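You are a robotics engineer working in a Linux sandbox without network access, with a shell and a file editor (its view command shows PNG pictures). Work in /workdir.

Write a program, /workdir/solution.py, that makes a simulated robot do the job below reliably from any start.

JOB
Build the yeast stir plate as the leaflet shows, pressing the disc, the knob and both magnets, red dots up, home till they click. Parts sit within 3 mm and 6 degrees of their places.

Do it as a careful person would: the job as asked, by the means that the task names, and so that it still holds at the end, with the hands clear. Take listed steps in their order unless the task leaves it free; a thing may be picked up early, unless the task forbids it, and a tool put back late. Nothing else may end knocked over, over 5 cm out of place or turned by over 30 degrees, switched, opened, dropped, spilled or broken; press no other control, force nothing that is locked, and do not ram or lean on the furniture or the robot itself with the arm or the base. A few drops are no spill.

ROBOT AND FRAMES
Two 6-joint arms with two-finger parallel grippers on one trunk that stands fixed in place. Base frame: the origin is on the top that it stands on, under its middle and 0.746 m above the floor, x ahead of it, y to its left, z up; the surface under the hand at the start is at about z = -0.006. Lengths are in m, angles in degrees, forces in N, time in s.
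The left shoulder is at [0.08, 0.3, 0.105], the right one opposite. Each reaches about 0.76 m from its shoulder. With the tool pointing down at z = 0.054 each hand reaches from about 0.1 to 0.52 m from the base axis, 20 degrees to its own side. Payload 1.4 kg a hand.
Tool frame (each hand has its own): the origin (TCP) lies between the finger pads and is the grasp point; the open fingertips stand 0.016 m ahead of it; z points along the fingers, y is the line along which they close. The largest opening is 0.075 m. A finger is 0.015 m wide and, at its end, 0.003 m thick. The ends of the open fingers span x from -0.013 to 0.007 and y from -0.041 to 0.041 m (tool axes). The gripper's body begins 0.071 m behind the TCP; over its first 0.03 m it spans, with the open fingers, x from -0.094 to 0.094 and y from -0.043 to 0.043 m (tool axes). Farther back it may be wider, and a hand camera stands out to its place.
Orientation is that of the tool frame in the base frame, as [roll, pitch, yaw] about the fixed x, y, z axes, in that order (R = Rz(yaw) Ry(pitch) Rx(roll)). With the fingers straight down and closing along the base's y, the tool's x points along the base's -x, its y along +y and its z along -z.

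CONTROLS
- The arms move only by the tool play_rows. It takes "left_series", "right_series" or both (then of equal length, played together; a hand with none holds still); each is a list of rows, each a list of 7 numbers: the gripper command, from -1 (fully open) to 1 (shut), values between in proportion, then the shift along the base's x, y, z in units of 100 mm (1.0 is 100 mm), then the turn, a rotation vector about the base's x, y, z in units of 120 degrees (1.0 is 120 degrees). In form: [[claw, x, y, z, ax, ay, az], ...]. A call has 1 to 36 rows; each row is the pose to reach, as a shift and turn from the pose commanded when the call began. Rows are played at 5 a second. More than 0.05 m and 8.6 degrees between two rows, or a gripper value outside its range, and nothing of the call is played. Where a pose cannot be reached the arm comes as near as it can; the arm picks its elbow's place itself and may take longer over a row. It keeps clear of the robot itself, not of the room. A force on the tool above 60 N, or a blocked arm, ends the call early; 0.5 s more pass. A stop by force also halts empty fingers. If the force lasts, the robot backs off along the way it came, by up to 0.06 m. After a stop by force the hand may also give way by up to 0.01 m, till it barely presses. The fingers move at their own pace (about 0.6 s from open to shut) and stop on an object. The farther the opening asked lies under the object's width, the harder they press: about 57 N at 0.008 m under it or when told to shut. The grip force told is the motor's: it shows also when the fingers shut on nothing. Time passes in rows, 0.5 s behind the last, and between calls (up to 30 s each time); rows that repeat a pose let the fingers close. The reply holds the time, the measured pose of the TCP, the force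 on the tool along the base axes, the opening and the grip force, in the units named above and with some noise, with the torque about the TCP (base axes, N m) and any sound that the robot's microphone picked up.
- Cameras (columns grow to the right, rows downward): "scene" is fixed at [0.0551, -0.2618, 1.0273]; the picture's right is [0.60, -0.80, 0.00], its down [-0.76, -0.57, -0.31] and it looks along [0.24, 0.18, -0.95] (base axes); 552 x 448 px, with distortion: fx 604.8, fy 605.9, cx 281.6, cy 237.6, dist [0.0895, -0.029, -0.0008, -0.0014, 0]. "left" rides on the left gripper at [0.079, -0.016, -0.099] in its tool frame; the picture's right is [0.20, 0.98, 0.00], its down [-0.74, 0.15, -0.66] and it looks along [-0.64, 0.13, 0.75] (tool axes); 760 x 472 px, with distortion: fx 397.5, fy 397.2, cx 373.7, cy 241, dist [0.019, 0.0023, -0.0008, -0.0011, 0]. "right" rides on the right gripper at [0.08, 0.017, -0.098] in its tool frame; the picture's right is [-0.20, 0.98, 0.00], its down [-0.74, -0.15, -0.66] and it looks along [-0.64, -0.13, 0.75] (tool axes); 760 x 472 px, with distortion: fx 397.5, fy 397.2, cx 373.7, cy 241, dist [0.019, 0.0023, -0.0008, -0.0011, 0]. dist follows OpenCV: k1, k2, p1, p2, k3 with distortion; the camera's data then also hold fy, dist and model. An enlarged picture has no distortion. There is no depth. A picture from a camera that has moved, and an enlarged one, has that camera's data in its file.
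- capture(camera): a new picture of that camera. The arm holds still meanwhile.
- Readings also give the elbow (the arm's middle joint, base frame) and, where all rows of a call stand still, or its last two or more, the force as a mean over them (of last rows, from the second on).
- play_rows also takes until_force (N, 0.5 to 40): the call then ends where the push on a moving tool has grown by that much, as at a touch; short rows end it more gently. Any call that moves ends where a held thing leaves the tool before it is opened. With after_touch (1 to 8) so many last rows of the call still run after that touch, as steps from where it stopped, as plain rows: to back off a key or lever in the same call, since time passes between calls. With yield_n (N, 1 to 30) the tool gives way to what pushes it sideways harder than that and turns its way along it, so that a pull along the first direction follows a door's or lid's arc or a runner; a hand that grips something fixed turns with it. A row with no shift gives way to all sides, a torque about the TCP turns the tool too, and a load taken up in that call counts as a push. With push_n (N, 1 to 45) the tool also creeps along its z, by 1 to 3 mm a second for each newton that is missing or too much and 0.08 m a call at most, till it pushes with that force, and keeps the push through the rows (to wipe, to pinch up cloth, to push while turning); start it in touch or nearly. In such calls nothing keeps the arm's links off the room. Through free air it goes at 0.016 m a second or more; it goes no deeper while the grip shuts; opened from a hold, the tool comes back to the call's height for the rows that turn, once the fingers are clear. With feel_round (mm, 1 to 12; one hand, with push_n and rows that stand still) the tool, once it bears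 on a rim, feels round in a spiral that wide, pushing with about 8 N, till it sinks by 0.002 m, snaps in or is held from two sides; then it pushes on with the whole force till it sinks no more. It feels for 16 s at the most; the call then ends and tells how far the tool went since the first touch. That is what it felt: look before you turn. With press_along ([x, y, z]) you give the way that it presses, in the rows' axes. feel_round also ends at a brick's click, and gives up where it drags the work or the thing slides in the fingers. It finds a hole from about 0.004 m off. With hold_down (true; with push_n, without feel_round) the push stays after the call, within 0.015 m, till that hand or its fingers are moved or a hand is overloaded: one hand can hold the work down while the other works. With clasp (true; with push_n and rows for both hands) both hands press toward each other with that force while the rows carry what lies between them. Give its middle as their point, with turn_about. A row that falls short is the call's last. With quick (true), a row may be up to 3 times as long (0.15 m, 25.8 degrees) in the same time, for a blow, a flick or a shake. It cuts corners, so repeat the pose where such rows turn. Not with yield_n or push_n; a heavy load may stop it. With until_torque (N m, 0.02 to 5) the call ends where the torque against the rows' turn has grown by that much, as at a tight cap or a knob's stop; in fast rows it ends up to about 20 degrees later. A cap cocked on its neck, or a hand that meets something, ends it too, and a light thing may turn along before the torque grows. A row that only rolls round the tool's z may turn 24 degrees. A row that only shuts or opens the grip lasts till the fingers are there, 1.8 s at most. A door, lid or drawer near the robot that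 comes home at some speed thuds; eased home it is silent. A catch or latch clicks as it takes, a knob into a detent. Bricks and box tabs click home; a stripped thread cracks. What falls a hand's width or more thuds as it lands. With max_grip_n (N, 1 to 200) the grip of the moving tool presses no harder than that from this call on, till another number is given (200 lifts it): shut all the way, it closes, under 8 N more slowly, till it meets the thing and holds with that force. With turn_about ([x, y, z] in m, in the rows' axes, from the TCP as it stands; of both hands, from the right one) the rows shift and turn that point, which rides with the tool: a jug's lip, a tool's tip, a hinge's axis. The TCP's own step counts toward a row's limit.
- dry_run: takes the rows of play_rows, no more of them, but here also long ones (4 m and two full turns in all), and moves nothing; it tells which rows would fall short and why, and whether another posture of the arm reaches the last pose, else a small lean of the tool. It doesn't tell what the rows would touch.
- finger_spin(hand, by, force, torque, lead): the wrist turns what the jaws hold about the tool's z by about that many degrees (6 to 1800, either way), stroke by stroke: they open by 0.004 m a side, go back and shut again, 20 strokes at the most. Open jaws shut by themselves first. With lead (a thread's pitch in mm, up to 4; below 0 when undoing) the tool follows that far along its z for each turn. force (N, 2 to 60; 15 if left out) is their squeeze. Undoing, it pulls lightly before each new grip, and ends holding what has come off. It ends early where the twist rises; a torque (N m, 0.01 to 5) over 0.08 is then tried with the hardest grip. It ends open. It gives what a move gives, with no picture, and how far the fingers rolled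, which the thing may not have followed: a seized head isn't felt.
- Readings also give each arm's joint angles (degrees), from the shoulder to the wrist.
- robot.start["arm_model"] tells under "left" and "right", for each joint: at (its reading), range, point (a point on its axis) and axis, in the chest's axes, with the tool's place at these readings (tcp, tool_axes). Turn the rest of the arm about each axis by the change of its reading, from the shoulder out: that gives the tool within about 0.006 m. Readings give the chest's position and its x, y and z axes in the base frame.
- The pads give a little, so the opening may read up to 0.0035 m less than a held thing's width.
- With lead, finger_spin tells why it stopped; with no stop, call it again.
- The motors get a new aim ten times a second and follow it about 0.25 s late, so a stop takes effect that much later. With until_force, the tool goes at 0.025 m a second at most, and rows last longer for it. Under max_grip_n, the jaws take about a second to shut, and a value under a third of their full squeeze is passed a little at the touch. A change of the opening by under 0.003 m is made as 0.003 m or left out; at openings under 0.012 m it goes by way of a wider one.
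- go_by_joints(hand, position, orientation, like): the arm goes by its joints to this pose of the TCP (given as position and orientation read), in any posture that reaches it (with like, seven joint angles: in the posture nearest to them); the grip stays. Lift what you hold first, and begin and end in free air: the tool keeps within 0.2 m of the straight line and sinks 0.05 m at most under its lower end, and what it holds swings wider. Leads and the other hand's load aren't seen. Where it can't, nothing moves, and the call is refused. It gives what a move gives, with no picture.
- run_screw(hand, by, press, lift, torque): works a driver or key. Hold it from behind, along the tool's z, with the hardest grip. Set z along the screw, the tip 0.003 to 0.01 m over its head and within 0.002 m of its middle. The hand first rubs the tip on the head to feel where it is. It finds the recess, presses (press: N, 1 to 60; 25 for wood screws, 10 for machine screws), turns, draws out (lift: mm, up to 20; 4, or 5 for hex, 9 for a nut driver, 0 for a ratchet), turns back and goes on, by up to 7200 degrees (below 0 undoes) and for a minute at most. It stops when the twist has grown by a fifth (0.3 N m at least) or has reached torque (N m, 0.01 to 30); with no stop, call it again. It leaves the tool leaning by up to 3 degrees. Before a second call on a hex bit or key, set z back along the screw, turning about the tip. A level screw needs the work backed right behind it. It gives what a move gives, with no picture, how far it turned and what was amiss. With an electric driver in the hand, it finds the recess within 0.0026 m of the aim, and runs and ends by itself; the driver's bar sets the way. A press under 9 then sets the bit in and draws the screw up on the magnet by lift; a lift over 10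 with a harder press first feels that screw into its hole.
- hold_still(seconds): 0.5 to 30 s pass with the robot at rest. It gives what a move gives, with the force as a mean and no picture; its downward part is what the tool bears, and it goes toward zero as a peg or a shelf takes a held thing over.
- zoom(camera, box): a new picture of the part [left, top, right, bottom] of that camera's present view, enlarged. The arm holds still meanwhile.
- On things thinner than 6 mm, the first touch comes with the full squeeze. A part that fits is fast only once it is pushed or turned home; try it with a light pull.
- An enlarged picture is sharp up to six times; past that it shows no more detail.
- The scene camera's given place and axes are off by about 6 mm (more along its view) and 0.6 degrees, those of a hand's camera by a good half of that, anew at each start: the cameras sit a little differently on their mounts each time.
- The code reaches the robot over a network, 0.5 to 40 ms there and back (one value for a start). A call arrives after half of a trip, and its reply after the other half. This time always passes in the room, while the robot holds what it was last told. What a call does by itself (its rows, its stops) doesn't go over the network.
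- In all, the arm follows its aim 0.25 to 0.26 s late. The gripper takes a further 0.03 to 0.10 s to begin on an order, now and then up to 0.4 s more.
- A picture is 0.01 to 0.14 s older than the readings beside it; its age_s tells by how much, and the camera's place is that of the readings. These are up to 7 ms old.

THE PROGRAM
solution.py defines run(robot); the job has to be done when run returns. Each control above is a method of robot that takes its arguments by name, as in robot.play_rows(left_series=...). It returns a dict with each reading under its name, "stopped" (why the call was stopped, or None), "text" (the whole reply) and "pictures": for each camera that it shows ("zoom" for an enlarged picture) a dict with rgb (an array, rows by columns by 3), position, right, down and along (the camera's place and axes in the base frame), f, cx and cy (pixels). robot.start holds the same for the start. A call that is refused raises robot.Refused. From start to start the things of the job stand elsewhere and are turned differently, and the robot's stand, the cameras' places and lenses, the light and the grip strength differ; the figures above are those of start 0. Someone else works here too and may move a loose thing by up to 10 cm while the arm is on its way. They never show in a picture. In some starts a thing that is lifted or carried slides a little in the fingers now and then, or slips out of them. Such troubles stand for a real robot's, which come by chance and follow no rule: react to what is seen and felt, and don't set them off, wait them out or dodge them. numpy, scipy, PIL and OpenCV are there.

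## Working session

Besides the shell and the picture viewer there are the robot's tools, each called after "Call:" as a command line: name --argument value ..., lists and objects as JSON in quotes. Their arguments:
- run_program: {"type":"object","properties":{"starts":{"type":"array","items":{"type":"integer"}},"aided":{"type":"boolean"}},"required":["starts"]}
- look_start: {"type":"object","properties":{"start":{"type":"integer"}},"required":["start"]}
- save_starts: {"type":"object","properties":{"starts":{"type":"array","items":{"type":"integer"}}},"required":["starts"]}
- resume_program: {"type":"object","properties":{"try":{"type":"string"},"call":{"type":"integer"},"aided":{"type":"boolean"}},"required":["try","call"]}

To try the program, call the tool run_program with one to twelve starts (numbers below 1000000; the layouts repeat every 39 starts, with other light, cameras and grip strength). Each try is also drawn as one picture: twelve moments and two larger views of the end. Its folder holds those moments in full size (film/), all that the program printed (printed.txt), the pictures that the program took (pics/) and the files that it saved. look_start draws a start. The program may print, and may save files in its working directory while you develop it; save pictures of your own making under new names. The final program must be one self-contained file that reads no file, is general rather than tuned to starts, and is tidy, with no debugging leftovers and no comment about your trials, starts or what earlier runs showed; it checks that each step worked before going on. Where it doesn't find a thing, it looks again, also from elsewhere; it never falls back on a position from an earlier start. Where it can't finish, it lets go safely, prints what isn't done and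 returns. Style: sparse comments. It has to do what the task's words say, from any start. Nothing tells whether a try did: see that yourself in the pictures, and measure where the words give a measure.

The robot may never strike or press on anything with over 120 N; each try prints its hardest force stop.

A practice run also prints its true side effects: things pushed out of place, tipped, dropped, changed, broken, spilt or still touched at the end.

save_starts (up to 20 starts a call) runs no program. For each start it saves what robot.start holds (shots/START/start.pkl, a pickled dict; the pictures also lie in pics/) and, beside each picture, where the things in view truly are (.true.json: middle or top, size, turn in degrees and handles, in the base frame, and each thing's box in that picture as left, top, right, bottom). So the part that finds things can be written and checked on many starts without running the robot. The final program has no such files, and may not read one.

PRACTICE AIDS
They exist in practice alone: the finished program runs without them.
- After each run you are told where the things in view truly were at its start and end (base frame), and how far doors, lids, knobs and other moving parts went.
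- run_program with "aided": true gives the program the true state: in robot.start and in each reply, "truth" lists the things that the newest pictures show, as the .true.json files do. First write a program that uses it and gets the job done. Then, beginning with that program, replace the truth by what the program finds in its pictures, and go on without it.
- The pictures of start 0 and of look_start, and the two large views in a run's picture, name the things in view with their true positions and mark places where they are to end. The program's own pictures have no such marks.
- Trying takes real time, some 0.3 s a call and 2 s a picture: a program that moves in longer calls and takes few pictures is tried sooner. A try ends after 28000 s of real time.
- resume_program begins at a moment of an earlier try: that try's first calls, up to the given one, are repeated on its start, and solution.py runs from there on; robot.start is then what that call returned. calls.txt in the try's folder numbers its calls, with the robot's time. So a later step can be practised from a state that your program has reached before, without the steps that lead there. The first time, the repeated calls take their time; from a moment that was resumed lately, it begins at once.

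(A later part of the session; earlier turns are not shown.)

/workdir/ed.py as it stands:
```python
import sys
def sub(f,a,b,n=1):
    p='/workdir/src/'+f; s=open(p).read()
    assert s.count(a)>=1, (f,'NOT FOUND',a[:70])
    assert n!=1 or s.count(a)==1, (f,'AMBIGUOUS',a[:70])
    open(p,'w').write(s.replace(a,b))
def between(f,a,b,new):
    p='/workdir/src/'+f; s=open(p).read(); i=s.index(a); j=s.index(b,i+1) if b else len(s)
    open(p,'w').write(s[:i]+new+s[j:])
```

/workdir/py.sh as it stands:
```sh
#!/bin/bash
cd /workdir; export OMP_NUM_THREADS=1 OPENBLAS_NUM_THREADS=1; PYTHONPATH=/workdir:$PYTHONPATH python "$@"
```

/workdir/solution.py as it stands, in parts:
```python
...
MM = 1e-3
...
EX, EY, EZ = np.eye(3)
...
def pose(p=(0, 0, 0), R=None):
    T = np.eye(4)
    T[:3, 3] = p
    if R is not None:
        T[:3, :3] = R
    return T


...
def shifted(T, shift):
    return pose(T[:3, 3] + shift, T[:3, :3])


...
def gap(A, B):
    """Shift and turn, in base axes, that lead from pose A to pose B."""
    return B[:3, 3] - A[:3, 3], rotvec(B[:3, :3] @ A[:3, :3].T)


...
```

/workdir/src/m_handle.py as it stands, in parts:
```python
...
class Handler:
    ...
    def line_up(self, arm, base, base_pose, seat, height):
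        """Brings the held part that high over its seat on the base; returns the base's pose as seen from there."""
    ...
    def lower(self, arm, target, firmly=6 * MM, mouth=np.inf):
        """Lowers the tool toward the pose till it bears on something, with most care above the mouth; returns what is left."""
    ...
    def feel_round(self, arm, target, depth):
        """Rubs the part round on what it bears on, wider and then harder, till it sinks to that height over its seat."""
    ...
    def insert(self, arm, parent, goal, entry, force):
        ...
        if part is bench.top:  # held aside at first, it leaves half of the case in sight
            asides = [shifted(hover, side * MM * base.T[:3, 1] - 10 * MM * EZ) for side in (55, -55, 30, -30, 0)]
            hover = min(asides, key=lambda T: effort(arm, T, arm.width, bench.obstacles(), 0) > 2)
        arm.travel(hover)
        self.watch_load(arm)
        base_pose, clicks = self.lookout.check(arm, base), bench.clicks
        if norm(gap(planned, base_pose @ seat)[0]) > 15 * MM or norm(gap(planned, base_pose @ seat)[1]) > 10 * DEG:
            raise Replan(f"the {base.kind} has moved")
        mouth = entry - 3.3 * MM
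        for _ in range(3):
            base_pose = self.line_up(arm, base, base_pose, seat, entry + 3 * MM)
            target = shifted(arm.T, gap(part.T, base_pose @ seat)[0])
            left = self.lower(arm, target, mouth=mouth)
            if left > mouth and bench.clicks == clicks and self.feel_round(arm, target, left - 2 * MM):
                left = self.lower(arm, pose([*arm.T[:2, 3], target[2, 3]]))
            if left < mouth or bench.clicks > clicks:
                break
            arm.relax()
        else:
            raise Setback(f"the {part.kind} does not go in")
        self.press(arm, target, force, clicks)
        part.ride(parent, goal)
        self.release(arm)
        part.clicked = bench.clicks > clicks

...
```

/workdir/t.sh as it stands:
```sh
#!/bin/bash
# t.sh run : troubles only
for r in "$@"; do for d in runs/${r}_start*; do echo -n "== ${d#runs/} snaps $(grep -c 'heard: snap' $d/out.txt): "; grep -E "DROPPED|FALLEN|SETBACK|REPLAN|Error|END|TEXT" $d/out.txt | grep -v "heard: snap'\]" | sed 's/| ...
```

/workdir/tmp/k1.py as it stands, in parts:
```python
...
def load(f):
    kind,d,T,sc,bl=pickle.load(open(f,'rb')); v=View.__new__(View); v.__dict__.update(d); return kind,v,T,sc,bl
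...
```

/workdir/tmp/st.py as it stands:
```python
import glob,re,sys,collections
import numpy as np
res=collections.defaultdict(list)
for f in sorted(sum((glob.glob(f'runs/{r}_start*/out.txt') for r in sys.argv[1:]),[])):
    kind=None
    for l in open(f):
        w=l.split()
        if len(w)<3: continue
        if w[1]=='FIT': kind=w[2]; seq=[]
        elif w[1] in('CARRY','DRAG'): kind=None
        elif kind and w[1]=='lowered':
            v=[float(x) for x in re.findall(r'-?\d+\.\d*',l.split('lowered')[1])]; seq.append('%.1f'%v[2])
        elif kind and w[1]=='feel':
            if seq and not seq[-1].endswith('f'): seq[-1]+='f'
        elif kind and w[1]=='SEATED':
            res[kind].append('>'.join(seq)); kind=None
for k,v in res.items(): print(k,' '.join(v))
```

```bash
cd /workdir && cat src/h_arm.py
```

```text
# -------------------------------------------------------------------- arms

OPEN = 0.075
PAD = np.array([0.5, 0, 11.4]) * MM
TUCKED, DRAWN_IN = np.radians([[0, -9, 21, 78, 0, 0], [0, -30, 20, 80, 0, 0]])


class Setback(Exception):
    """A step did not go as planned."""


class Replan(Setback):
    """Things stand otherwise than the plan took them to."""


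class Arm:
    """One arm. Poses are true ones, as the cameras measure them, unless they are called aims."""

    def __init__(self, bench, hand):
        self.bench, self.world, self.hand = bench, bench.world, hand
        self.aim, self.opening = self.read, OPEN
        self.load, self.grip, self.misses = None, None, 0
        self.barred = []

    @property
    def other(self):
        return next(arm for arm in self.bench.arms if arm is not self)

    @property
    def read(self):
        return read_pose(self.bench.reply, self.hand)

    @property
    def joints(self):
        return self.world.true_joints(self.hand, self.read)

    @property
    def T(self):
        return chain(self.hand, self.joints)[0]

    @property
    def force(self):
        return np.array(self.bench.reply[self.hand + "_force"])

    @property
    def width(self):
        return self.bench.reply[self.hand + "_grip_width"]

    @property
    def stretch(self):
        """How far out the hand is, against a middling reach; the arm is the softer for it."""
        return max(norm((self.T[:3, 3] - ARM_BASE[self.hand])[:2]) / 0.34, 1)

    @property
    def strain(self):
        return norm(gap(self.aim, self.read)[0])

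    def grips(self, width):
        return max(width - 5 * MM, 0.2 * MM) < self.width < width + 3 * MM

    def check_load(self):
        if not self.grips(self.grip.width):
            raise Setback(f"the {self.load.kind} has slipped")

    def motor_angles(self, q):
        return q - self.world.joint_error(self.hand, q - self.world.joint_error(self.hand, q))

    def limited(self, q):
        motors = self.motor_angles(q)
        return q + np.clip(motors, JOINT_LOW + DEG, JOINT_HIGH - DEG) - motors

    def aim_for(self, T):
        return chain(self.hand, self.motor_angles(solve_joints(self.hand, T, stretch=True)))[0]

    def play(self, aims, **options):
        """Plays a row for each aim, and more where they lie far apart; returns why it stopped early, if it did."""
        claw = float(np.clip(1 - 2 * self.opening / OPEN, -1, 1))
        aims = [T for a, b in zip([self.aim] + aims, aims) for T in stepped(a, b, 47 * MM, 8.2 * DEG)]
        for first in range(0, len(aims), 36):
            batch = aims[first:first + 36]
            rows = [[claw, *(shift * 10).tolist(), *(turn / (120 * DEG)).tolist()]
                    for shift, turn in (gap(self.aim, aim) for aim in batch)]
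            try:
                reply = self.bench.take(self.bench.robot.play_rows(**{self.hand + "_series": rows}, **options))
            except self.bench.robot.Refused as refusal:
                raise Setback(f"a move was refused: {refusal}") from None
            self.aim = batch[-1]
            if "would meet" in reply["text"] and self.strain > 12 * MM:
                self.barred.append(solve_joints(self.hand, self.aim, stretch=True))
                self.aim = self.read
                raise Setback("the robot itself is in the way")
            if reply["stopped"] or "commanded pose is now" in reply["text"]:
                self.aim = self.read
                return reply["stopped"]
        return None

    def slide(self, aim, step=15 * MM, rest=1, **options):
        return self.play(stepped(self.aim, aim, step, 6 * DEG) + [aim] * rest, **options)

    def rise(self, height, step=15 * MM):
        q = self.limited(solve_joints(self.hand, shifted(self.T, height * EZ), stretch=True))
        self.slide(chain(self.hand, self.motor_angles(q))[0], step)

    def nudge(self, shift, turn=np.zeros(3)):
        if self.slide(pose(self.aim[:3, 3] + shift, rot(turn) @ self.aim[:3, :3]), 2 * MM, rest=0):
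            raise Setback("the arm was stopped")

    def settle(self, T, within=0.5 * MM):
        """Goes to a pose close by and nudges the aim till the tool rests there in spite of friction."""
        shift, turn = gap(self.T, T)
        if norm(shift) > 5 * MM or norm(turn) > 2 * DEG:
            self.slide(self.aim_for(shifted(T, MM * EZ)), 8 * MM)
        bearable = self.strain + 10 * MM
        for _ in range(14):
            shift, turn = gap(self.T, T)
            if norm(shift * [1, 1, 0.5]) < within and norm(turn) < 0.7 * DEG or self.strain > bearable:
                break
            self.nudge(0.5 * shift, 0.5 * turn)
        if norm(shift) > 3 * MM + 2 * within:
            dbg("  unsettled", shift / MM, turn / DEG, gap(self.aim, self.read)[0] / MM, self.force)  #D
            raise Setback("the hand does not get to its place")

    def bear_on(self, force):
        """Winds the soft joints up so that the pads push with that much more force, and in no other direction."""
        T, points, axes = chain(self.hand, self.joints)
        q = solve_joints(self.hand, self.aim, stretch=True) + np.cross(axes, apply(T, PAD) - points) @ force / JOINT_SPRINGS
        return self.slide(chain(self.hand, np.clip(q, JOINT_LOW + DEG, JOINT_HIGH - DEG))[0], 3 * MM, rest=2)

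    def relax(self, sunk=0.0):
        self.slide(shifted(self.read, -sunk * EZ), 8 * MM)

    def set_opening(self, opening, **options):
        rows = 2 + int(abs(opening - self.width) / 0.025)
        self.opening = min(opening, OPEN)
        self.play([self.aim] * rows, **options)

    def balls(self, q, opening, load):
        T = chain(self.hand, q)[0]
        carried = [] if load is None else [moved_balls(T, load)]
        return np.vstack([link_balls(self.hand, q), *carried, moved_balls(T, hand_balls(self.hand, opening))])

    def room(self, q, opening, obstacles, load=None):
        """Least clearance of the arm, and of the balls of its load, from the obstacles and from itself."""
        balls = self.balls(q, opening, load)
        links, outer = balls[:10], np.vstack([balls[-16:], balls[14:14 + (0 if load is None else len(load))]])
        apart = cdist(outer[:, :3], links[:, :3]) - outer[:, 3:] - links[:, 3]
        return clearance(obstacles, balls[3:], min(float(apart.min()) - 5 * MM, ROOMY))

    def sweep(self, a, b, step=16 * MM, angle=3.8 * DEG):
        """Joint angles at short, even steps from a to b."""
        poses = [chain(self.hand, a + t * (b - a))[0] for t in np.linspace(0, 1, 5)]
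        longest = max(max(norm(shift) / step, norm(turn) / angle) for shift, turn in map(gap, poses, poses[1:]))
        return list(np.linspace(a, b, int(4 * longest) + 2)[1:])

    def route(self, T, opening):
        """Waypoints of the lowest way to a pose that clears everything: up, across (folded if need be) and down."""
        obstacles, load = self.bench.obstacles(self), self.load.balls() if self.load else None
        columns = [[self.limited(solve_joints(self.hand, shifted(end, 0.02 * k * EZ), stretch=True)) for k in range(9)]
                   for end in (self.T, T)]
        bodies = [[self.balls(q, opening, load) for q in column] for column in columns]
        for obstacle in obstacles:  # no more margin than both ends leave
            obstacle.margin += min(0, *(max(map(obstacle.clearance, body)) - 12 * MM for body in bodies))
        rooms = [np.array([self.room(q, opening, obstacles, load) for q in column]) for column in columns]
        wanted = min(8 * MM, *(room.max() - MM for room in rooms))
        levels = sorted(itertools.product(*(np.flatnonzero(room > wanted) for room in rooms)), key=lambda p: sum(p) + 0.1 * max(p))
        ways = [(pair, 0, TUCKED) for pair in levels[:40]]
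        ways += [(pair, share, fold) for share, fold in ((0.35, TUCKED), (0.8, TUCKED), (1, DRAWN_IN)) for pair in levels[:40:5]]
        ways += [(pair, 1, np.radians([0, *angles, 0, 0])) for angles in itertools.product((-10, -35, 10), (10, -10, -30), (80, 55))
                 for pair in levels[::len(levels) // 3 + 1] + levels[-1:]]
        best = (min(wanted, 0), None)
        for (i, j), share, fold in ways:
            a, b = columns[0][i], columns[1][j]
            across = [a, *(q + share * (fold - q) * [0, 1, 1, 1, 1, 0] for q in (a, b) if share), b]
            steps, least = [q for leg in zip(across, across[1:]) for q in self.sweep(*leg)], ROOMY
            for q in steps[2::4] + steps[::4] + steps[1::2]:
                least = min(least, self.room(q, opening, obstacles, load))
                if least <= best[0]:
                    break
            else:
                best = least, columns[0][:i:3] + across + columns[1][:j:3][::-1]
                if least > wanted:
                    break
        if best[1] is None:
            raise Setback("no free way for the arm")
        return best[1]

    def follow(self, T, opening):
        waypoints = self.route(T, max(opening, self.width))
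        steps = [q for a, b in zip(waypoints, waypoints[1:]) for q in self.sweep(a, b, 32 * MM, 7.5 * DEG) + [b]]
        aims = [chain(self.hand, self.motor_angles(q))[0] for q in steps]
        self.opening = opening
        if self.play([blend(self.aim, aims[0], 0.5)] + aims):
            raise Setback("the arm was stopped on its way")
        dbg("  arrived", self.hand, gap(self.aim, self.read)[0] / MM, gap(self.aim, self.read)[1] / DEG)  #D
        if self.strain > 25 * MM:
            self.aim = self.read

    def travel(self, T, opening=None):
        """Goes to a pose, once the other arm has made way."""
        hulls = arm_hulls(self.hand, solve_joints(self.hand, T, stretch=True), OPEN)
        self.other.park([Obstacle(np.vstack([hull, hull - 0.06 * EZ]), 40 * MM) for hull in hulls])
        self.follow(T, self.opening if opening is None else min(opening, OPEN))

    def park(self, avoiding=()):
        """Folds the arm over its foot, turned as far aside as there is room."""
        obstacles, outward = self.bench.obstacles(self) + list(avoiding), 1 if self.hand == "left" else -1
        load, now = self.load.balls() if self.load else None, self.joints
        folded = [TUCKED + [outward * bearing * DEG, 0, 0, 0, 0, 0] for bearing in (40, 30, 20)]
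        folded += [DRAWN_IN + [outward * bearing * DEG, 0, 0, 0, 0, 0] for bearing in (*range(40, -51, -10), 60, 80)]

        def there(q):
            return np.abs(q - now).max() < 5 * DEG

        def merit(q):
            behind_leaflet = (inv(self.bench.leaflet.T) @ chain(self.hand, q)[0])[1, 3] > 0
            return min(self.room(q, OPEN, obstacles, load), 15 * MM) + (4 * there(q) - 10 * behind_leaflet) * MM

        q = max(folded, key=merit)
        if not there(q):
            self.follow(chain(self.hand, q)[0], self.opening)
```

```bash
cd /workdir && ls runs/044_start135 | grep -v "^[fd][0-9]"; ls runs/044_start135/pics | head -5; ls runs/044_start135/pics | wc -l; sed -n 86,90p runs/044_start135/calls.txt | cut -c1-200; ls -d runs/*_start* | wc -l; ls runs | head -3
```

```text
calls.txt
film
film.png
out.txt
pics
printed.txt
solution.py
world.pkl
000_left.json
000_left.png
000_right.json
000_right.png
000_scene.json
638
86 111.3 s play_rows
87 112.0 s play_rows
88 112.0 s zoom
89 112.8 s play_rows
90 113.5 s play_rows
175
001_start0
003_start0
004_start8
```

```bash
cd /workdir && ls runs/044_start135/pics | sed -n 10,40p | tr '\n' ' '; cat runs/044_start135/pics/$(ls runs/044_start135/pics | grep zoom.json | sed -n 50p); echo;  ls runs/044_start135/pics | grep true | head -3; ls runs | cut -c1-3 | uniq -c | tr '\n' ' '
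```

```text
008_zoom.png 009_zoom.json 009_zoom.png 010_zoom.json 010_zoom.png 011_zoom.json 011_zoom.png 012_zoom.json 012_zoom.png 013_zoom.json 013_zoom.png 014_zoom.json 014_zoom.png 015_zoom.json 015_zoom.png 016_zoom.json 016_zoom.png 017_scene.json 017_scene.png 018_scene.json 018_scene.png 020_left.json 020_left.png 023_left.json 023_left.png 025_left.json 025_left.png 028_left.json 028_left.png 030_zoom.json 030_zoom.png {"position": [-0.1209, -0.1895, 0.7842], "right": [0.3268, -0.9451, 0.0], "down": [-0.7181, -0.2483, -0.6501], "along": [0.6145, 0.2124, -0.7598], "f": 1636.9, "cx": 291.6, "cy": -149.7, "age_s": 0.051}
      1 001       1 003       1 004       2 005       2 006       1 007       4 008       2 010       6 011       7 012       2 013       1 014       1 015       2 016       1 017       1 018       1 019       1 020       1 021       1 022       1 023       6 024       1 025       4 026       1 027       5 028       1 029       4 030       6 031       9 032      10 033       8 034       6 035       5 036      10 037       2 038      10 039      12 040      12 041       3 042       8 043      12 044 
```

```bash
cd /workdir && cat > tmp/st5.py <<'EOF'
import glob,re,sys,pickle
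import numpy as np
rows=[]
for f in sorted(sum((glob.glob(f'runs/{r}_start*/out.txt') for r in ('039','040','041','043','044')),[])):
    d=f[:-8]
    try: W,truth=pickle.load(open(d+'/world.pkl','rb'))
    except Exception as e: print(d,e); continue
    c=[x for x in truth if 'case' in x['name']]
    if not c: continue
    c=c[0]
    dumps=sorted(glob.glob(d+'/d*_board.pkl'))
    if not dumps: continue
    k,v,T,sc,bl=pickle.load(open(dumps[0],'rb'))
    ex=np.array([np.cos(np.radians(c['yaw'])),np.sin(np.radians(c['yaw'])),0])
    away=-np.sign((v['T'][:3,3]-T[:3,3])@ex)
    kind=None;last=None
    for l in open(f):
        w=l.split()
        if len(w)<3: continue
        if w[1]=='FIT': kind=w[2]; tilt=float(w[5]); hand=w[3]
        elif kind=='board' and w[1]=='line': ln=[float(x) for x in re.findall(r'-?\d+\.\d*',l.split('line')[1])]
        elif kind=='board' and w[1]=='held': hs=float(w[4])
        elif kind=='board' and w[1]=='fit' and w[3]=='case': cs=float(w[4])
        elif kind=='board' and w[1]=='TRUTH': last=[float(x) for x in re.findall(r'-?\d+\.?\d*',l.split('TRUTH')[1])]
        elif kind=='board' and w[1]=='lowered': break
    if not last: continue
    ts=min(c['size'][:2])/0.128
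    believed=-np.array(ln[:3])@ex
    rows.append((away*(last[0]*sc-believed), last[2]*sc-6*ts+ln[2], 100*(sc/ts-1), tilt, hs, cs))
    print(d[5:], hand[0], "xerr %5.1f zerr %5.1f scale err %5.1f%% tilt %4.0f held %.2f case %.2f"%rows[-1])
R=np.array(rows); print(R.mean(0),R.std(0)); print(np.corrcoef(R.T).round(2))
EOF
./py.sh tmp/st5.py
```

```text
039_start43 r xerr  -0.8 zerr  -0.8 scale err  -0.1% tilt   12 held 0.91 case 0.77
039_start44 r xerr   0.0 zerr  -0.4 scale err   0.3% tilt   12 held 0.86 case 0.74
039_start45 r xerr  -0.7 zerr  -0.1 scale err  -0.9% tilt   -0 held 0.85 case 0.80
039_start49 r xerr  -0.3 zerr  -0.4 scale err   0.8% tilt   -0 held 0.87 case 0.77
039_start54 l xerr   0.3 zerr  -0.1 scale err  -0.1% tilt   -0 held 0.90 case 0.81
039_start55 r xerr  -1.0 zerr  -0.2 scale err  -0.5% tilt   -0 held 0.79 case 0.79
039_start56 r xerr  -0.8 zerr   0.6 scale err  -0.0% tilt   24 held 0.87 case 0.78
039_start57 l xerr  -0.4 zerr   0.7 scale err   0.2% tilt   -0 held 0.86 case 0.76
039_start58 r xerr  -0.3 zerr   0.5 scale err  -0.3% tilt   -0 held 0.86 case 0.76
039_start80 l xerr  -0.1 zerr   1.3 scale err  -0.3% tilt   -0 held 0.84 case 0.76
040_start43 r xerr  -1.4 zerr   0.1 scale err  -0.3% tilt   12 held 0.88 case 0.79
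040_start78 r xerr  -1.3 zerr   0.3 scale err   0.2% tilt   -0 held 0.87 case 0.73
040_start79 r xerr  -0.7 zerr   1.0 scale err   0.2% tilt   12 held 0.91 case 0.78
040_start81 l xerr  -0.3 zerr   1.2 scale err   0.7% tilt   -0 held 0.91 case 0.78
040_start82 r xerr  -0.3 zerr  -0.9 scale err  -0.2% tilt   12 held 0.90 case 0.79
040_start83 r xerr   1.6 zerr  -1.1 scale err   0.5% tilt   12 held 0.88 case 0.72
040_start85 l xerr   0.0 zerr  -0.6 scale err  -0.5% tilt   -0 held 0.86 case 0.74
040_start86 l xerr   0.7 zerr  -0.9 scale err  -0.3% tilt   35 held 0.92 case 0.72
040_start87 r xerr  -0.8 zerr   0.2 scale err  -0.1% tilt   -0 held 0.90 case 0.77
040_start88 r xerr  -0.2 zerr  -0.2 scale err   0.6% tilt   -0 held 0.85 case 0.76
040_start89 l xerr   3.4 zerr  -1.1 scale err   0.3% tilt   12 held 0.85 case 0.77
040_start90 r xerr  -0.2 zerr  -0.4 scale err   0.0% tilt   -0 held 0.86 case 0.83
041_start117 r xerr   0.4 zerr   0.2 scale err   0.2% tilt   -0 held 0.74 case 0.75
041_start118 r xerr  -0.2 zerr   0.2 scale err  -0.2% tilt   12 held 0.89 case 0.74
041_start119 l xerr  -0.4 zerr   0.7 scale err  -0.1% tilt   -0 held 0.87 case 0.83
041_start120 l xerr   1.0 zerr   0.5 scale err   0.4% tilt   -0 held 0.83 case 0.81
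041_start89 l xerr  -1.0 zerr   0.1 scale err   0.5% tilt   12 held 0.87 case 0.76
041_start91 r xerr   0.3 zerr   0.3 scale err   0.1% tilt   -0 held 0.87 case 0.76
041_start92 r xerr  -1.3 zerr   1.0 scale err  -0.3% tilt   -0 held 0.87 case 0.78
041_start93 l xerr  -0.3 zerr   0.2 scale err  -0.1% tilt   -0 held 0.77 case 0.76
041_start94 r xerr  -0.2 zerr   0.2 scale err  -0.4% tilt  -12 held 0.81 case 0.83
041_start95 r xerr   0.4 zerr   0.2 scale err   0.0% tilt   24 held 0.89 case 0.79
041_start96 l xerr  -0.0 zerr   0.0 scale err   0.0% tilt   -0 held 0.78 case 0.78
041_start97 r xerr  -1.0 zerr   0.1 scale err   0.0% tilt   -0 held 0.78 case 0.80
043_start122 r xerr   0.3 zerr  -0.6 scale err   0.6% tilt   12 held 0.92 case 0.77
043_start123 r xerr  -0.5 zerr  -0.8 scale err  -0.7% tilt   -0 held 0.89 case 0.80
043_start124 l xerr   0.5 zerr  -0.5 scale err  -0.2% tilt   -0 held 0.81 case 0.75
043_start125 l xerr   0.1 zerr  -0.7 scale err  -0.2% tilt   35 held 0.92 case 0.70
043_start126 r xerr  -0.5 zerr   1.0 scale err   0.1% tilt   -0 held 0.87 case 0.83
043_start130 r xerr   0.7 zerr  -0.7 scale err  -0.1% tilt   -0 held 0.92 case 0.78
043_start91 r xerr   0.2 zerr   0.0 scale err   0.1% tilt   -0 held 0.91 case 0.78
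044_start121 r xerr  -0.5 zerr  -0.4 scale err  -0.2% tilt   12 held 0.85 case 0.79
044_start127 r xerr   0.3 zerr  -1.1 scale err   0.9% tilt   -0 held 0.77 case 0.79
044_start128 l xerr  -0.5 zerr  -0.9 scale err   0.4% tilt   12 held 0.83 case 0.74
044_start129 r xerr   0.9 zerr  -1.4 scale err  -0.2% tilt   -0 held 0.92 case 0.79
044_start131 r xerr  -0.9 zerr   1.2 scale err  -0.4% tilt   -0 held 0.87 case 0.75
044_start132 l xerr  -0.7 zerr   0.7 scale err  -0.1% tilt   -0 held 0.86 case 0.76
044_start133 r xerr  -0.2 zerr   0.6 scale err  -0.5% tilt   -0 held 0.85 case 0.81
044_start134 r xerr  -0.2 zerr   0.4 scale err   0.2% tilt   24 held 0.86 case 0.73
044_start135 l xerr  -2.3 zerr   0.2 scale err  -0.0% tilt   -0 held 0.81 case 0.79
044_start136 r xerr  -1.6 zerr   0.1 scale err  -0.1% tilt   -0 held 0.88 case 0.81
044_start156 r xerr   0.0 zerr  -0.0 scale err   0.9% tilt   12 held 0.92 case 0.77
044_start157 r xerr   0.1 zerr  -0.1 scale err   0.1% tilt   12 held 0.92 case 0.72
[-0.20179631 -0.01164768  0.00876155  5.62264151  0.86320755  0.77301887] [0.8403947  0.66011213 0.3817692  9.37927546 0.04403145 0.03013084]
[[ 1.   -0.46  0.24  0.17  0.08 -0.18]
 [-0.46  1.   -0.07 -0.26 -0.09  0.18]
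 [ 0.24 -0.07  1.    0.11  0.01 -0.16]
 [ 0.17 -0.26  0.11  1.    0.41 -0.51]
 [ 0.08 -0.09  0.01  0.41  1.   -0.15]
 [-0.18  0.18 -0.16 -0.51 -0.15  1.  ]]
```

```bash
cd /workdir && cat > tmp/e1.py <<'EOF'
from ed import *
sub('m_handle.py','''        mouth = entry - 3.3 * MM
        for _ in range(3):
            base_pose = self.line_up(arm, base, base_pose, seat, entry + 3 * MM)
            target = shifted(arm.T, gap(part.T, base_pose @ seat)[0])
            left = self.lower(arm, target, mouth=mouth)
            if left > mouth and bench.clicks == clicks and self.feel_round(arm, target, left - 2 * MM):
                left = self.lower(arm, pose([*arm.T[:2, 3], target[2, 3]]))
            if left < mouth or bench.clicks > clicks:
                break
''','''        mouth = entry - 3.3 * MM
        inside, swings = min(mouth, 8 * MM), part is bench.board  # rubbed on one end, the board would turn in the fingers
        for along in (0, 2.2, -2.2, 4, -4) if swings else (0, 0, 0):
            aimed = seat @ pose(along * MM * EX)
            base_pose = self.line_up(arm, base, base_pose, aimed, entry + 3 * MM)
            target = shifted(arm.T, gap(part.T, base_pose @ aimed)[0])
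            left = self.lower(arm, target, mouth=mouth)
            if left > inside and bench.clicks == clicks and not swings and self.feel_round(arm, target, left - 2 * MM):
                left = self.lower(arm, pose([*arm.T[:2, 3], target[2, 3]]))
            if left < inside or bench.clicks > clicks:
                break
''')
EOF
./py.sh tmp/e1.py && cat exp.sh && cat build.sh && sed -i 's/for along in (0, 2.2, -2.2, 4, -4) if swings/for along in (3.2, -3.2, 0, 2.2, -2.2, 4, -4) if swings/' src/m_handle.py && ./build.sh dev && sed -i 's/for along in (3.2, -3.2, 0, 2.2, -2.2, 4, -4) if swings/for along in (0, 2.2, -2.2, 4, -4) if swings/' src/m_handle.py && grep -n "for along in" solution.py src/m_handle.py
```

```text
#!/bin/bash
cat src/[a-w]_*.py ${1:-tmp/exp_run.py} src/x_dev.py > solution.py; python -m py_compile solution.py
#!/bin/bash
# build.sh dev|final
cd /workdir
if [ "$1" = final ]; then cat src/[a-w]_*.py | grep -v '#D$' > solution.py; else cat src/[a-w]_*.py src/x_dev.py > solution.py; fi
python -m py_compile solution.py && wc -l solution.py
2816 solution.py
solution.py:2522:        for along in (3.2, -3.2, 0, 2.2, -2.2, 4, -4) if swings else (0, 0, 0):
src/m_handle.py:201:        for along in (0, 2.2, -2.2, 4, -4) if swings else (0, 0, 0):
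```

Call:
run_program --starts '[135,158,159,160,161,162,163,164,165,166,167,168]' --aided true

```text
start 135: the program ran to its end; ended at 761 s after 745 calls; force stops 0; side effects: none; picture: runs/045_start135/film.png
truly, at the start (base frame, m): stir plate case middle [0.489, 0.08, 0.02], turned 10.0 degrees; speed board middle [0.342, 0.041, 0.019], turned -16.0 degrees; fan middle [0.31, -0.095, 0.006], turned -117.0 degrees; stir plate top middle [0.68, -0.094, 0.004], turned 77.0 degrees; magnet disc middle [0.225, 0.118, 0.0], turned -31.0 degrees; magnet middle [0.471, -0.059, 0.0], turned 7.0 degrees; magnet middle [0.215, -0.12, 0.0], turned 106.0 degrees; speed knob middle [0.727, 0.043, 0.003], turned -145.0 degrees; slotted block middle [0.342, 0.041, 0.002], turned -16.0 degrees; leaflet middle [0.576, 0.346, 0.117], turned 1.0 degrees
truly, at the end (base frame, m): stir plate case middle [0.408, 0.138, 0.02], turned 70.0 degrees; speed board middle [0.337, 0.165, 0.019], turned -110.0 degrees; fan middle [0.384, 0.148, 0.016], turned -110.0 degrees; stir plate top middle [0.383, 0.148, 0.05], turned 160.0 degrees; magnet middle [0.378, 0.134, 0.037], turned 85.0 degrees; magnet middle [0.389, 0.162, 0.037], turned 9.0 degrees; speed knob middle [0.474, 0.115, 0.035], turned -69.0 degrees; slotted block middle [0.342, 0.041, 0.002], turned -16.0 degrees; leaflet middle [0.576, 0.346, 0.117], turned 1.0 degrees
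The stir plate is built.

start 158: the program ran to its end; ended at 649 s after 626 calls; force stops 0; side effects: none; picture: runs/045_start158/film.png
truly, at the start (base frame, m): stir plate case middle [0.228, -0.035, 0.018], turned 138.0 degrees; speed board middle [0.409, 0.071, 0.017], turned -87.0 degrees; fan middle [0.427, -0.13, 0.005], turned 1.0 degrees; stir plate top middle [0.197, -0.263, 0.004], turned -174.0 degrees; magnet disc middle [0.183, 0.168, 0.0], turned 77.0 degrees; magnet middle [0.115, 0.2, 0.0], turned -170.0 degrees; magnet middle [0.312, 0.22, 0.0], turned -87.0 degrees; speed knob middle [0.399, -0.285, 0.003], turned 144.0 degrees; slotted block middle [0.409, 0.071, 0.002], turned -87.0 degrees; leaflet middle [0.64, 0.009, 0.122], turned -90.0 degrees
truly, at the end (base frame, m): stir plate case middle [0.228, -0.035, 0.018], turned 138.0 degrees; speed board middle [0.181, -0.085, 0.017], turned -43.0 degrees; fan middle [0.212, -0.054, 0.015], turned -42.0 degrees; stir plate top middle [0.213, -0.053, 0.045], turned 48.0 degrees; speed knob middle [0.271, 0.011, 0.032], turned -103.0 degrees; slotted block middle [0.41, 0.071, 0.002], turned -86.0 degrees
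The stir plate is built.

start 159: the program ran to its end; ended at 804 s after 701 calls; force stops 0; side effects: none; picture: runs/045_start159/film.png
truly, at the start (base frame, m): stir plate case middle [0.178, -0.021, 0.023], turned 101.0 degrees; speed board middle [0.32, 0.152, 0.022], turned -53.0 degrees; fan middle [0.241, 0.294, 0.009], turned -84.0 degrees; stir plate top middle [0.24, -0.249, 0.008], turned -1.0 degrees; magnet disc middle [0.405, 0.35, 0.003], turned -96.0 degrees; magnet middle [0.425, -0.035, 0.003], turned -151.0 degrees; magnet middle [0.393, 0.135, 0.003], turned -41.0 degrees; speed knob middle [0.357, -0.213, 0.007], turned 109.0 degrees; slotted block middle [0.32, 0.152, 0.006], turned -53.0 degrees; leaflet middle [0.625, -0.039, 0.127], turned -87.0 degrees
truly, at the end (base frame, m): stir plate case middle [0.27, 0.001, 0.023], turned 101.0 degrees; speed board middle [0.196, -0.012, 0.022], turned -79.0 degrees; fan middle [0.245, -0.004, 0.02], turned 11.0 degrees; stir plate top middle [0.245, -0.004, 0.054], turned 101.0 degrees; magnet disc middle [0.245, -0.004, 0.033], turned -79.0 degrees; magnet middle [0.243, 0.01, 0.041], turned -20.0 degrees; magnet middle [0.248, -0.019, 0.041], turned 104.0 degrees; speed knob middle [0.339, 0.014, 0.039], turned 178.0 degrees; slotted block middle [0.319, 0.152, 0.006], turned -53.0 degrees
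The stir plate is built.

start 160: the program ran to its end; ended at 759 s after 792 calls; force stops 0; side effects: none; picture: runs/045_start160/film.png
truly, at the start (base frame, m): stir plate case middle [0.282, -0.18, 0.019], turned 35.0 degrees; speed board middle [0.372, 0.045, 0.018], turned -96.0 degrees; fan middle [0.454, -0.047, 0.006], turned -112.0 degrees; stir plate top middle [0.375, -0.409, 0.005], turned 31.0 degrees; magnet disc middle [0.245, 0.153, 0.001], turned 1.0 degrees; magnet middle [0.301, -0.048, 0.001], turned -10.0 degrees; magnet middle [0.474, 0.108, 0.001], turned -32.0 degrees; speed knob middle [0.434, -0.164, 0.004], turned 118.0 degrees; slotted block middle [0.372, 0.045, 0.003], turned -96.0 degrees; leaflet middle [0.621, -0.111, 0.118], turned -88.0 degrees
truly, at the end (base frame, m): stir plate case middle [0.282, -0.18, 0.019], turned 35.0 degrees; speed board middle [0.242, -0.123, 0.018], turned -145.0 degrees; fan middle [0.268, -0.162, 0.016], turned -145.0 degrees; stir plate top middle [0.268, -0.161, 0.047], turned 36.0 degrees; magnet middle [0.256, -0.17, 0.036], turned -56.0 degrees; speed knob middle [0.319, -0.233, 0.034], turned 158.0 degrees; slotted block middle [0.37, 0.045, 0.003], turned -96.0 degrees
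The stir plate is built.

start 161: the program ran to its end; ended at 765 s after 762 calls; force stops 0; side effects: none; picture: runs/045_start161/film.png
truly, at the start (base frame, m): stir plate case middle [0.28, -0.171, 0.022], turned 71.0 degrees; speed board middle [0.422, -0.084, 0.021], turned -84.0 degrees; fan middle [0.371, 0.203, 0.01], turned 97.0 degrees; stir plate top middle [0.312, -0.447, 0.008], turned -92.0 degrees; magnet disc middle [0.248, 0.108, 0.004], turned -104.0 degrees; magnet middle [0.169, 0.044, 0.004], turned 148.0 degrees; speed knob middle [0.426, -0.453, 0.007], turned -99.0 degrees; slotted block middle [0.422, -0.084, 0.006], turned -84.0 degrees; leaflet middle [0.611, -0.081, 0.137], turned -98.0 degrees; dried wort tub middle [0.717, 0.506, 0.07], turned -92.0 degrees
truly, at the end (base frame, m): stir plate case middle [0.28, -0.171, 0.022], turned 71.0 degrees; speed board middle [0.215, -0.148, 0.021], turned -109.0 degrees; stir plate top middle [0.258, -0.162, 0.05], turned -19.0 degrees; magnet middle [0.253, -0.176, 0.038], turned 56.0 degrees; speed knob middle [0.34, -0.191, 0.036], turned -18.0 degrees; slotted block middle [0.421, -0.084, 0.006], turned -84.0 degrees
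The stir plate is built.

start 162: the program ran to its end; ended at 893 s after 824 calls; force stops 0; side effects: none; picture: runs/045_start162/film.png
truly, at the start (base frame, m): stir plate case middle [0.452, -0.162, 0.014], turned 152.0 degrees; speed board middle [0.374, 0.064, 0.014], turned -43.0 degrees; fan middle [0.173, 0.022, 0.002], turned -131.0 degrees; stir plate top middle [0.59, 0.017, 0.0], turned 98.0 degrees; magnet disc middle [0.287, -0.029, -0.004], turned 35.0 degrees; magnet middle [0.243, 0.12, -0.004], turned 143.0 degrees; magnet middle [0.314, -0.094, -0.004], turned 87.0 degrees; speed knob middle [0.784, -0.123, 0.0], turned -27.0 degrees; leaflet middle [0.51, 0.273, 0.118], turned -22.0 degrees; slotted block middle [0.374, 0.064, -0.002], turned -43.0 degrees
truly, at the end (base frame, m): stir plate case middle [0.452, -0.162, 0.014], turned 152.0 degrees; speed board middle [0.419, -0.222, 0.014], turned -28.0 degrees; stir plate top middle [0.44, -0.183, 0.042], turned -29.0 degrees; magnet disc middle [0.441, -0.183, 0.023], turned 151.0 degrees; magnet middle [0.429, -0.176, 0.031], turned 151.0 degrees; speed knob middle [0.482, -0.106, 0.029], turned 40.0 degrees; leaflet middle [0.51, 0.273, 0.118], turned -22.0 degrees; slotted block middle [0.374, 0.064, -0.002], turned -43.0 degrees
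The stir plate is built.

start 163: the program ran to its end; ended at 736 s after 676 calls; force stops 0; side effects: none; picture: runs/045_start163/film.png
truly, at the start (base frame, m): stir plate case middle [0.287, 0.04, 0.025], turned 87.0 degrees; speed board middle [0.287, 0.214, 0.024], turned -57.0 degrees; fan middle [0.384, 0.33, 0.011], turned 158.0 degrees; stir plate top middle [0.497, -0.321, 0.01], turned 10.0 degrees; magnet disc middle [0.235, 0.348, 0.006], turned -170.0 degrees; magnet middle [0.11, 0.054, 0.005], turned 74.0 degrees; magnet middle [0.348, 0.253, 0.005], turned 113.0 degrees; speed knob middle [0.391, -0.071, 0.009], turned 143.0 degrees; slotted block middle [0.287, 0.214, 0.008], turned -57.0 degrees; leaflet middle [0.628, 0.094, 0.131], turned -72.0 degrees
truly, at the end (base frame, m): stir plate case middle [0.287, 0.04, 0.025], turned 87.0 degrees; fan middle [0.262, 0.041, 0.021], turned 178.0 degrees; stir plate top middle [0.262, 0.041, 0.054], turned 178.0 degrees; magnet disc middle [0.262, 0.041, 0.034], turned -92.0 degrees; magnet middle [0.261, 0.026, 0.041], turned 87.0 degrees; magnet middle [0.263, 0.055, 0.041], turned -135.0 degrees; speed knob middle [0.354, 0.037, 0.04], turned -178.0 degrees; slotted block middle [0.287, 0.214, 0.008], turned -57.0 degrees
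The stir plate is built.

start 164: the program ran to its end; ended at 780 s after 739 calls; force stops 0; side effects: none; picture: runs/045_start164/film.png
truly, at the start (base frame, m): stir plate case middle [0.441, 0.363, 0.022], turned 45.0 degrees; speed board middle [0.606, 0.175, 0.021], turned -164.0 degrees; fan middle [0.624, 0.427, 0.008], turned -103.0 degrees; stir plate top middle [0.223, 0.167, 0.006], turned 166.0 degrees; magnet disc middle [0.437, 0.106, 0.002], turned -130.0 degrees; magnet middle [0.574, 0.231, 0.002], turned 53.0 degrees; magnet middle [0.526, 0.191, 0.002], turned -139.0 degrees; speed knob middle [0.392, 0.182, 0.006], turned -151.0 degrees; slotted block middle [0.606, 0.175, 0.004], turned -164.0 degrees; leaflet middle [0.558, -0.108, 0.128], turned -143.0 degrees
truly, at the end (base frame, m): stir plate case middle [0.441, 0.363, 0.022], turned 45.0 degrees; stir plate top middle [0.422, 0.381, 0.052], turned -136.0 degrees; magnet middle [0.412, 0.371, 0.039], turned -74.0 degrees; speed knob middle [0.49, 0.314, 0.037], turned -108.0 degrees; leaflet middle [0.558, -0.108, 0.128], turned -143.0 degrees
The stir plate is built.

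start 165: the program ran to its end; ended at 665 s after 632 calls; force stops 0; side effects: none; picture: runs/045_start165/film.png
truly, at the start (base frame, m): stir plate case middle [0.442, -0.117, 0.02], turned -59.0 degrees; speed board middle [0.267, -0.164, 0.019], turned -58.0 degrees; fan middle [0.293, 0.008, 0.007], turned -44.0 degrees; stir plate top middle [0.454, -0.377, 0.006], turned -25.0 degrees; magnet disc middle [0.202, 0.05, 0.002], turned 147.0 degrees; magnet middle [0.166, -0.028, 0.002], turned 178.0 degrees; magnet middle [0.324, 0.1, 0.002], turned 76.0 degrees; speed knob middle [0.593, -0.252, 0.005], turned -26.0 degrees; slotted block middle [0.267, -0.164, 0.004], turned -58.0 degrees; leaflet middle [0.562, 0.09, 0.131], turned -38.0 degrees
truly, at the end (base frame, m): stir plate case middle [0.402, -0.127, 0.02], turned -79.0 degrees; speed board middle [0.468, -0.115, 0.019], turned 101.0 degrees; fan middle [0.426, -0.123, 0.017], turned -169.0 degrees; stir plate top middle [0.424, -0.123, 0.046], turned -169.0 degrees; speed knob middle [0.341, -0.139, 0.033], turned 32.0 degrees; slotted block middle [0.266, -0.165, 0.004], turned -58.0 degrees; leaflet middle [0.562, 0.09, 0.131], turned -38.0 degrees
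The stir plate is built.

start 166: the program ran to its end; ended at 672 s after 612 calls; force stops 0; side effects: none; picture: runs/045_start166/film.png
truly, at the start (base frame, m): stir plate case middle [0.266, -0.135, 0.024], turned -99.0 degrees; speed board middle [0.222, 0.004, 0.023], turned -81.0 degrees; fan middle [0.166, 0.237, 0.01], turned 76.0 degrees; stir plate top middle [0.27, -0.362, 0.009], turned 105.0 degrees; magnet disc middle [0.194, 0.133, 0.005], turned 163.0 degrees; magnet middle [0.397, 0.008, 0.005], turned -14.0 degrees; magnet middle [0.291, 0.045, 0.005], turned 53.0 degrees; speed knob middle [0.337, -0.518, 0.008], turned -118.0 degrees; leaflet middle [0.593, -0.16, 0.134], turned -77.0 degrees; slotted block middle [0.222, 0.004, 0.007], turned -81.0 degrees; dried wort tub middle [0.597, 0.592, 0.071], turned -87.0 degrees
truly, at the end (base frame, m): stir plate case middle [0.266, -0.135, 0.024], turned -99.0 degrees; speed board middle [0.338, -0.146, 0.023], turned -99.0 degrees; stir plate top middle [0.291, -0.138, 0.053], turned 171.0 degrees; magnet middle [0.29, -0.153, 0.041], turned 47.0 degrees; speed knob middle [0.199, -0.124, 0.039], turned 147.0 degrees; slotted block middle [0.222, 0.004, 0.007], turned -81.0 degrees
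The stir plate is built.

start 167: the program ran to its end; ended at 620 s after 605 calls; force stops 0; side effects: none; picture: runs/045_start167/film.png
truly, at the start (base frame, m): stir plate case middle [0.267, -0.107, 0.02], turned 99.0 degrees; speed board middle [0.376, 0.058, 0.019], turned -60.0 degrees; fan middle [0.263, 0.184, 0.007], turned -1.0 degrees; stir plate top middle [0.395, -0.315, 0.005], turned 67.0 degrees; magnet disc middle [0.461, -0.112, 0.001], turned 49.0 degrees; magnet middle [0.287, 0.003, 0.0], turned 9.0 degrees; magnet middle [0.444, 0.095, 0.0], turned 14.0 degrees; speed knob middle [0.321, -0.469, 0.004], turned 108.0 degrees; slotted block middle [0.376, 0.058, 0.003], turned -60.0 degrees; leaflet middle [0.644, -0.121, 0.133], turned -88.0 degrees; dried wort tub middle [0.622, 0.62, 0.069], turned -84.0 degrees
truly, at the end (base frame, m): stir plate case middle [0.267, -0.107, 0.02], turned 99.0 degrees; speed board middle [0.194, -0.117, 0.019], turned -81.0 degrees; fan middle [0.242, -0.11, 0.017], turned -172.0 degrees; stir plate top middle [0.242, -0.11, 0.05], turned 99.0 degrees; magnet middle [0.24, -0.095, 0.037], turned -41.0 degrees; magnet middle [0.244, -0.125, 0.037], turned -22.0 degrees; speed knob middle [0.335, -0.096, 0.035], turned -155.0 degrees; slotted block middle [0.376, 0.059, 0.003], turned -60.0 degrees
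The stir plate is built.

start 168: the program ran to its end; ended at 624 s after 615 calls; force stops 0; side effects: none; picture: runs/045_start168/film.png
truly, at the start (base frame, m): stir plate case middle [0.303, -0.135, 0.018], turned -73.0 degrees; speed board middle [0.421, -0.021, 0.017], turned -69.0 degrees; fan middle [0.141, 0.203, 0.005], turned 15.0 degrees; stir plate top middle [0.411, -0.307, 0.003], turned -23.0 degrees; magnet disc middle [0.396, 0.168, -0.001], turned -161.0 degrees; magnet middle [0.33, 0.141, -0.001], turned -104.0 degrees; magnet middle [0.386, 0.067, -0.001], turned 88.0 degrees; speed knob middle [0.313, -0.499, 0.003], turned 92.0 degrees; slotted block middle [0.421, -0.021, 0.001], turned -69.0 degrees; leaflet middle [0.622, 0.034, 0.131], turned -82.0 degrees; dried wort tub middle [0.578, 0.643, 0.067], turned -79.0 degrees
truly, at the end (base frame, m): stir plate case middle [0.303, -0.135, 0.018], turned -73.0 degrees; speed board middle [0.374, -0.114, 0.017], turned 107.0 degrees; stir plate top middle [0.327, -0.128, 0.048], turned -162.0 degrees; magnet middle [0.332, -0.143, 0.036], turned 123.0 degrees; speed knob middle [0.237, -0.156, 0.034], turned -12.0 degrees
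The stir plate is built.
```

```bash
cd /workdir && ./t.sh 045; python tmp/st.py 045; for d in runs/045_start*; do echo $d $(grep TRUTH $d/out.txt | grep -o "board([^)]*)" | head -6 | sed 's/ yaw[-0-9]*//; s/board//'); done
```

```text
== 045_start135 snaps 4: 745 END cpu 58.673;
== 045_start158 snaps 4: 384 TEXT ["left OOR: row 13 (row 13: arm would meet robot's body; short by 0.018 m and 0.0;384 SB robot itself is in way;626 END cpu 53.371;
== 045_start159 snaps 4: 499 TEXT ['stopped in row 11 (right hand): held thing left tool; commanded pose is now mea;499 SB arm was stopped on its way;507 FALLEN top 0.657 527.257 20.366 29.258;701 END cpu 75.363;
== 045_start160 snaps 4: 204 SB board does not go in;792 END cpu 53.865;
== 045_start161 snaps 4: 1 TEXT ['head pan, tilt: [-20.8, 66.1]'];2 TEXT ['head pan, tilt: [-20.8, 66.1]'];4 TEXT ['head pan, tilt: [-20.8, 66.1]'];5 TEXT ['head pan, tilt: [-20.8, 66.1]'];17 TEXT ['head pan, tilt: [-20.8, 66.1]'];19 TEXT ['head pan, tilt: [-20.8, 66.1]'];21 TEXT ['head pan, tilt: [-20.8, 66.1]'];23 TEXT ['head pan, tilt: [-20.8, 66.1]'];25 TEXT ['head pan, tilt: [-20.8, 66.1]'];27 TEXT ['head pan, tilt: [-20.8, 66.1]'];28 TEXT ['head pan, tilt: [-20.8, 66.1]'];30 TEXT ['head pan, tilt: [-20.8, 66.1]'];32 TEXT ['head pan, tilt: [-20.8, 66.1]'];34 TEXT ['head pan, tilt: [-20.8, 66.1]'];36 TEXT ['head pan, tilt: [-20.8, 66.1]'];38 TEXT ['head pan, tilt: [-20.8, 66.1]'];40 TEXT ['head pan, tilt: [-20.8, 66.1]'];41 TEXT ['head pan, tilt: [-20.8, 66.1]'];43 TEXT ['head pan, tilt: [-20.8, 66.1]'];44 TEXT ['head pan, tilt: [-20.8, 66.1]'];45 TEXT ['head pan, tilt: [-20.8, 66.1]'];46 TEXT ['head pan, ti
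== 045_start162 snaps 4: 230 RP disc ?;618 RP knob ?;651 RP knob ?;824 END cpu 63.737;
== 045_start163 snaps 4: 396 RP magnet ?;676 END cpu 58.205;
== 045_start164 snaps 4: 137 RP fan ?;290 RP no red dot is to be seen;429 RP magnet ?;739 END cpu 65.467;
== 045_start165 snaps 4: 180 RP fan ?;632 END cpu 55.735;
== 045_start166 snaps 4: 292 TEXT ['left OOR: row 4 (row 4: joint 4 at its end (1 is at shoulder); short by 0.013 m;612 END cpu 56.049;
== 045_start167 snaps 4: 234 SB disc ?;605 END cpu 57.428;
== 045_start168 snaps 4: 615 END cpu 49.795;
board 20.0>20.5>-0.6 18.5>18.2>0.9 19.9>19.4>-0.8 18.6>18.9>-1.1 17.3>17.7>-1.4 18.3>17.7>-1.4 20.1>19.4>-0.1 20.1>20.2>-0.7 17.1>17.9>-0.8 19.4>19.8>-0.4 18.8>18.8>-1.7 18.7>17.9>-2.7
fan -0.3 0.0 0.5 -0.0 -0.0 -0.0 0.3 -0.1 -0.1 -0.2 0.1 -0.3
disc -0.5 -1.0 -0.7 -0.6 -0.7 -0.6 -0.7 -1.4 -0.5 0.2 0.1 -0.3
magnet 3.7f>-1.7 -1.0 -1.1 -0.4 -1.5 -0.3 -1.3 -0.9 -1.5 -0.1 -0.8 -1.0 -0.7 0.3 -0.2 -0.3 -0.6 -1.0 -1.5 -0.5 -0.9 -0.3 -0.8 -0.0
top -0.8 0.5 1.3 0.6 0.8 1.3 1.2 0.4 0.6 0.4 1.3 0.8
knob -0.6 0.1 -0.6 0.3 0.6 -1.3 -0.7 -0.1 -0.7 0.5 1.4 0.2
runs/045_start135 (4.4,46.9 z27.8 tilt0) (-2.9,47.3 z27.8 tilt1) (-2.9,47.3 z27.8 tilt1) (-2.9,47.3 z27.8 tilt1) (-2.9,47.3 z27.8 tilt1) (1.0,47.7 z28.7 tilt0)
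runs/045_start158 (3.8,46.9 z28.6 tilt0) (3.0,46.2 z29.7 tilt0) (3.8,48.4 z29.7 tilt0) (3.8,48.4 z28.6 tilt0) (-2.9,48.0 z29.7 tilt0) (-0.7,47.1 z29.7 tilt0)
runs/045_start159 (3.4,47.3 z28.6 tilt0) (-1.9,45.4 z29.6 tilt1) (-2.5,47.4 z29.6 tilt0) (-2.5,47.4 z29.6 tilt1) (0.4,46.9 z29.6 tilt0) (1.3,46.7 z5.7 tilt0)
runs/045_start160 (3.1,46.1 z29.0 tilt0) (2.2,46.7 z29.0 tilt0) (-4.4,46.3 z30.0 tilt0) (-1.8,48.2 z29.0 tilt0) (-1.5,46.8 z30.0 tilt0) (1.6,45.8 z30.0 tilt0)
runs/045_start161 (2.6,47.8 z30.3 tilt1) (-4.7,46.4 z30.3 tilt1) (-4.7,46.4 z30.3 tilt1) (-4.0,47.7 z30.3 tilt1) (-3.7,46.7 z30.3 tilt0) (-0.7,47.7 z30.3 tilt1)
runs/045_start162 (4.8,46.9 z29.5 tilt0) (2.9,48.2 z29.5 tilt0) (3.4,47.3 z29.5 tilt0) (4.3,47.8 z29.5 tilt0) (-2.2,44.3 z28.5 tilt0) (-2.3,46.7 z28.5 tilt0)
runs/045_start163 (3.3,46.3 z29.0 tilt0) (-3.7,46.0 z29.0 tilt0) (-3.8,47.0 z29.0 tilt0) (-0.8,48.1 z28.0 tilt0) (-0.8,47.1 z28.0 tilt0) (0.3,46.2 z28.0 tilt1)
runs/045_start164 (3.4,48.0 z28.0 tilt0) (-3.4,46.6 z28.9 tilt0) (0.0,47.3 z28.9 tilt0) (1.4,46.0 z5.8 tilt0) (1.4,45.9 z5.8 tilt0)
runs/045_start165 (3.0,47.3 z30.4 tilt1) (-2.3,48.4 z29.3 tilt0) (-2.5,47.3 z30.4 tilt1) (-4.9,46.6 z29.3 tilt1) (-2.5,47.3 z29.3 tilt1) (-0.2,47.9 z30.4 tilt1)
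runs/045_start166 (-2.3,46.3 z28.5 tilt1) (2.8,45.1 z28.5 tilt1) (3.8,45.3 z28.5 tilt1) (1.5,46.9 z28.5 tilt1) (0.7,45.8 z28.5 tilt1) (-0.4,46.6 z5.9 tilt0)
runs/045_start167 (4.6,47.7 z28.4 tilt0) (4.4,46.8 z27.5 tilt0) (-1.7,45.8 z27.5 tilt0) (-2.5,46.9 z30.4 tilt0) (1.4,46.3 z29.4 tilt0) (1.4,46.3 z29.4 tilt0)
runs/045_start168 (3.4,46.1 z30.1 tilt1) (3.7,47.1 z30.1 tilt1) (-2.4,46.9 z32.1 tilt1) (0.4,46.1 z31.1 tilt1) (0.7,47.0 z5.8 tilt0) (0.7,46.8 z5.8 tilt0)
```

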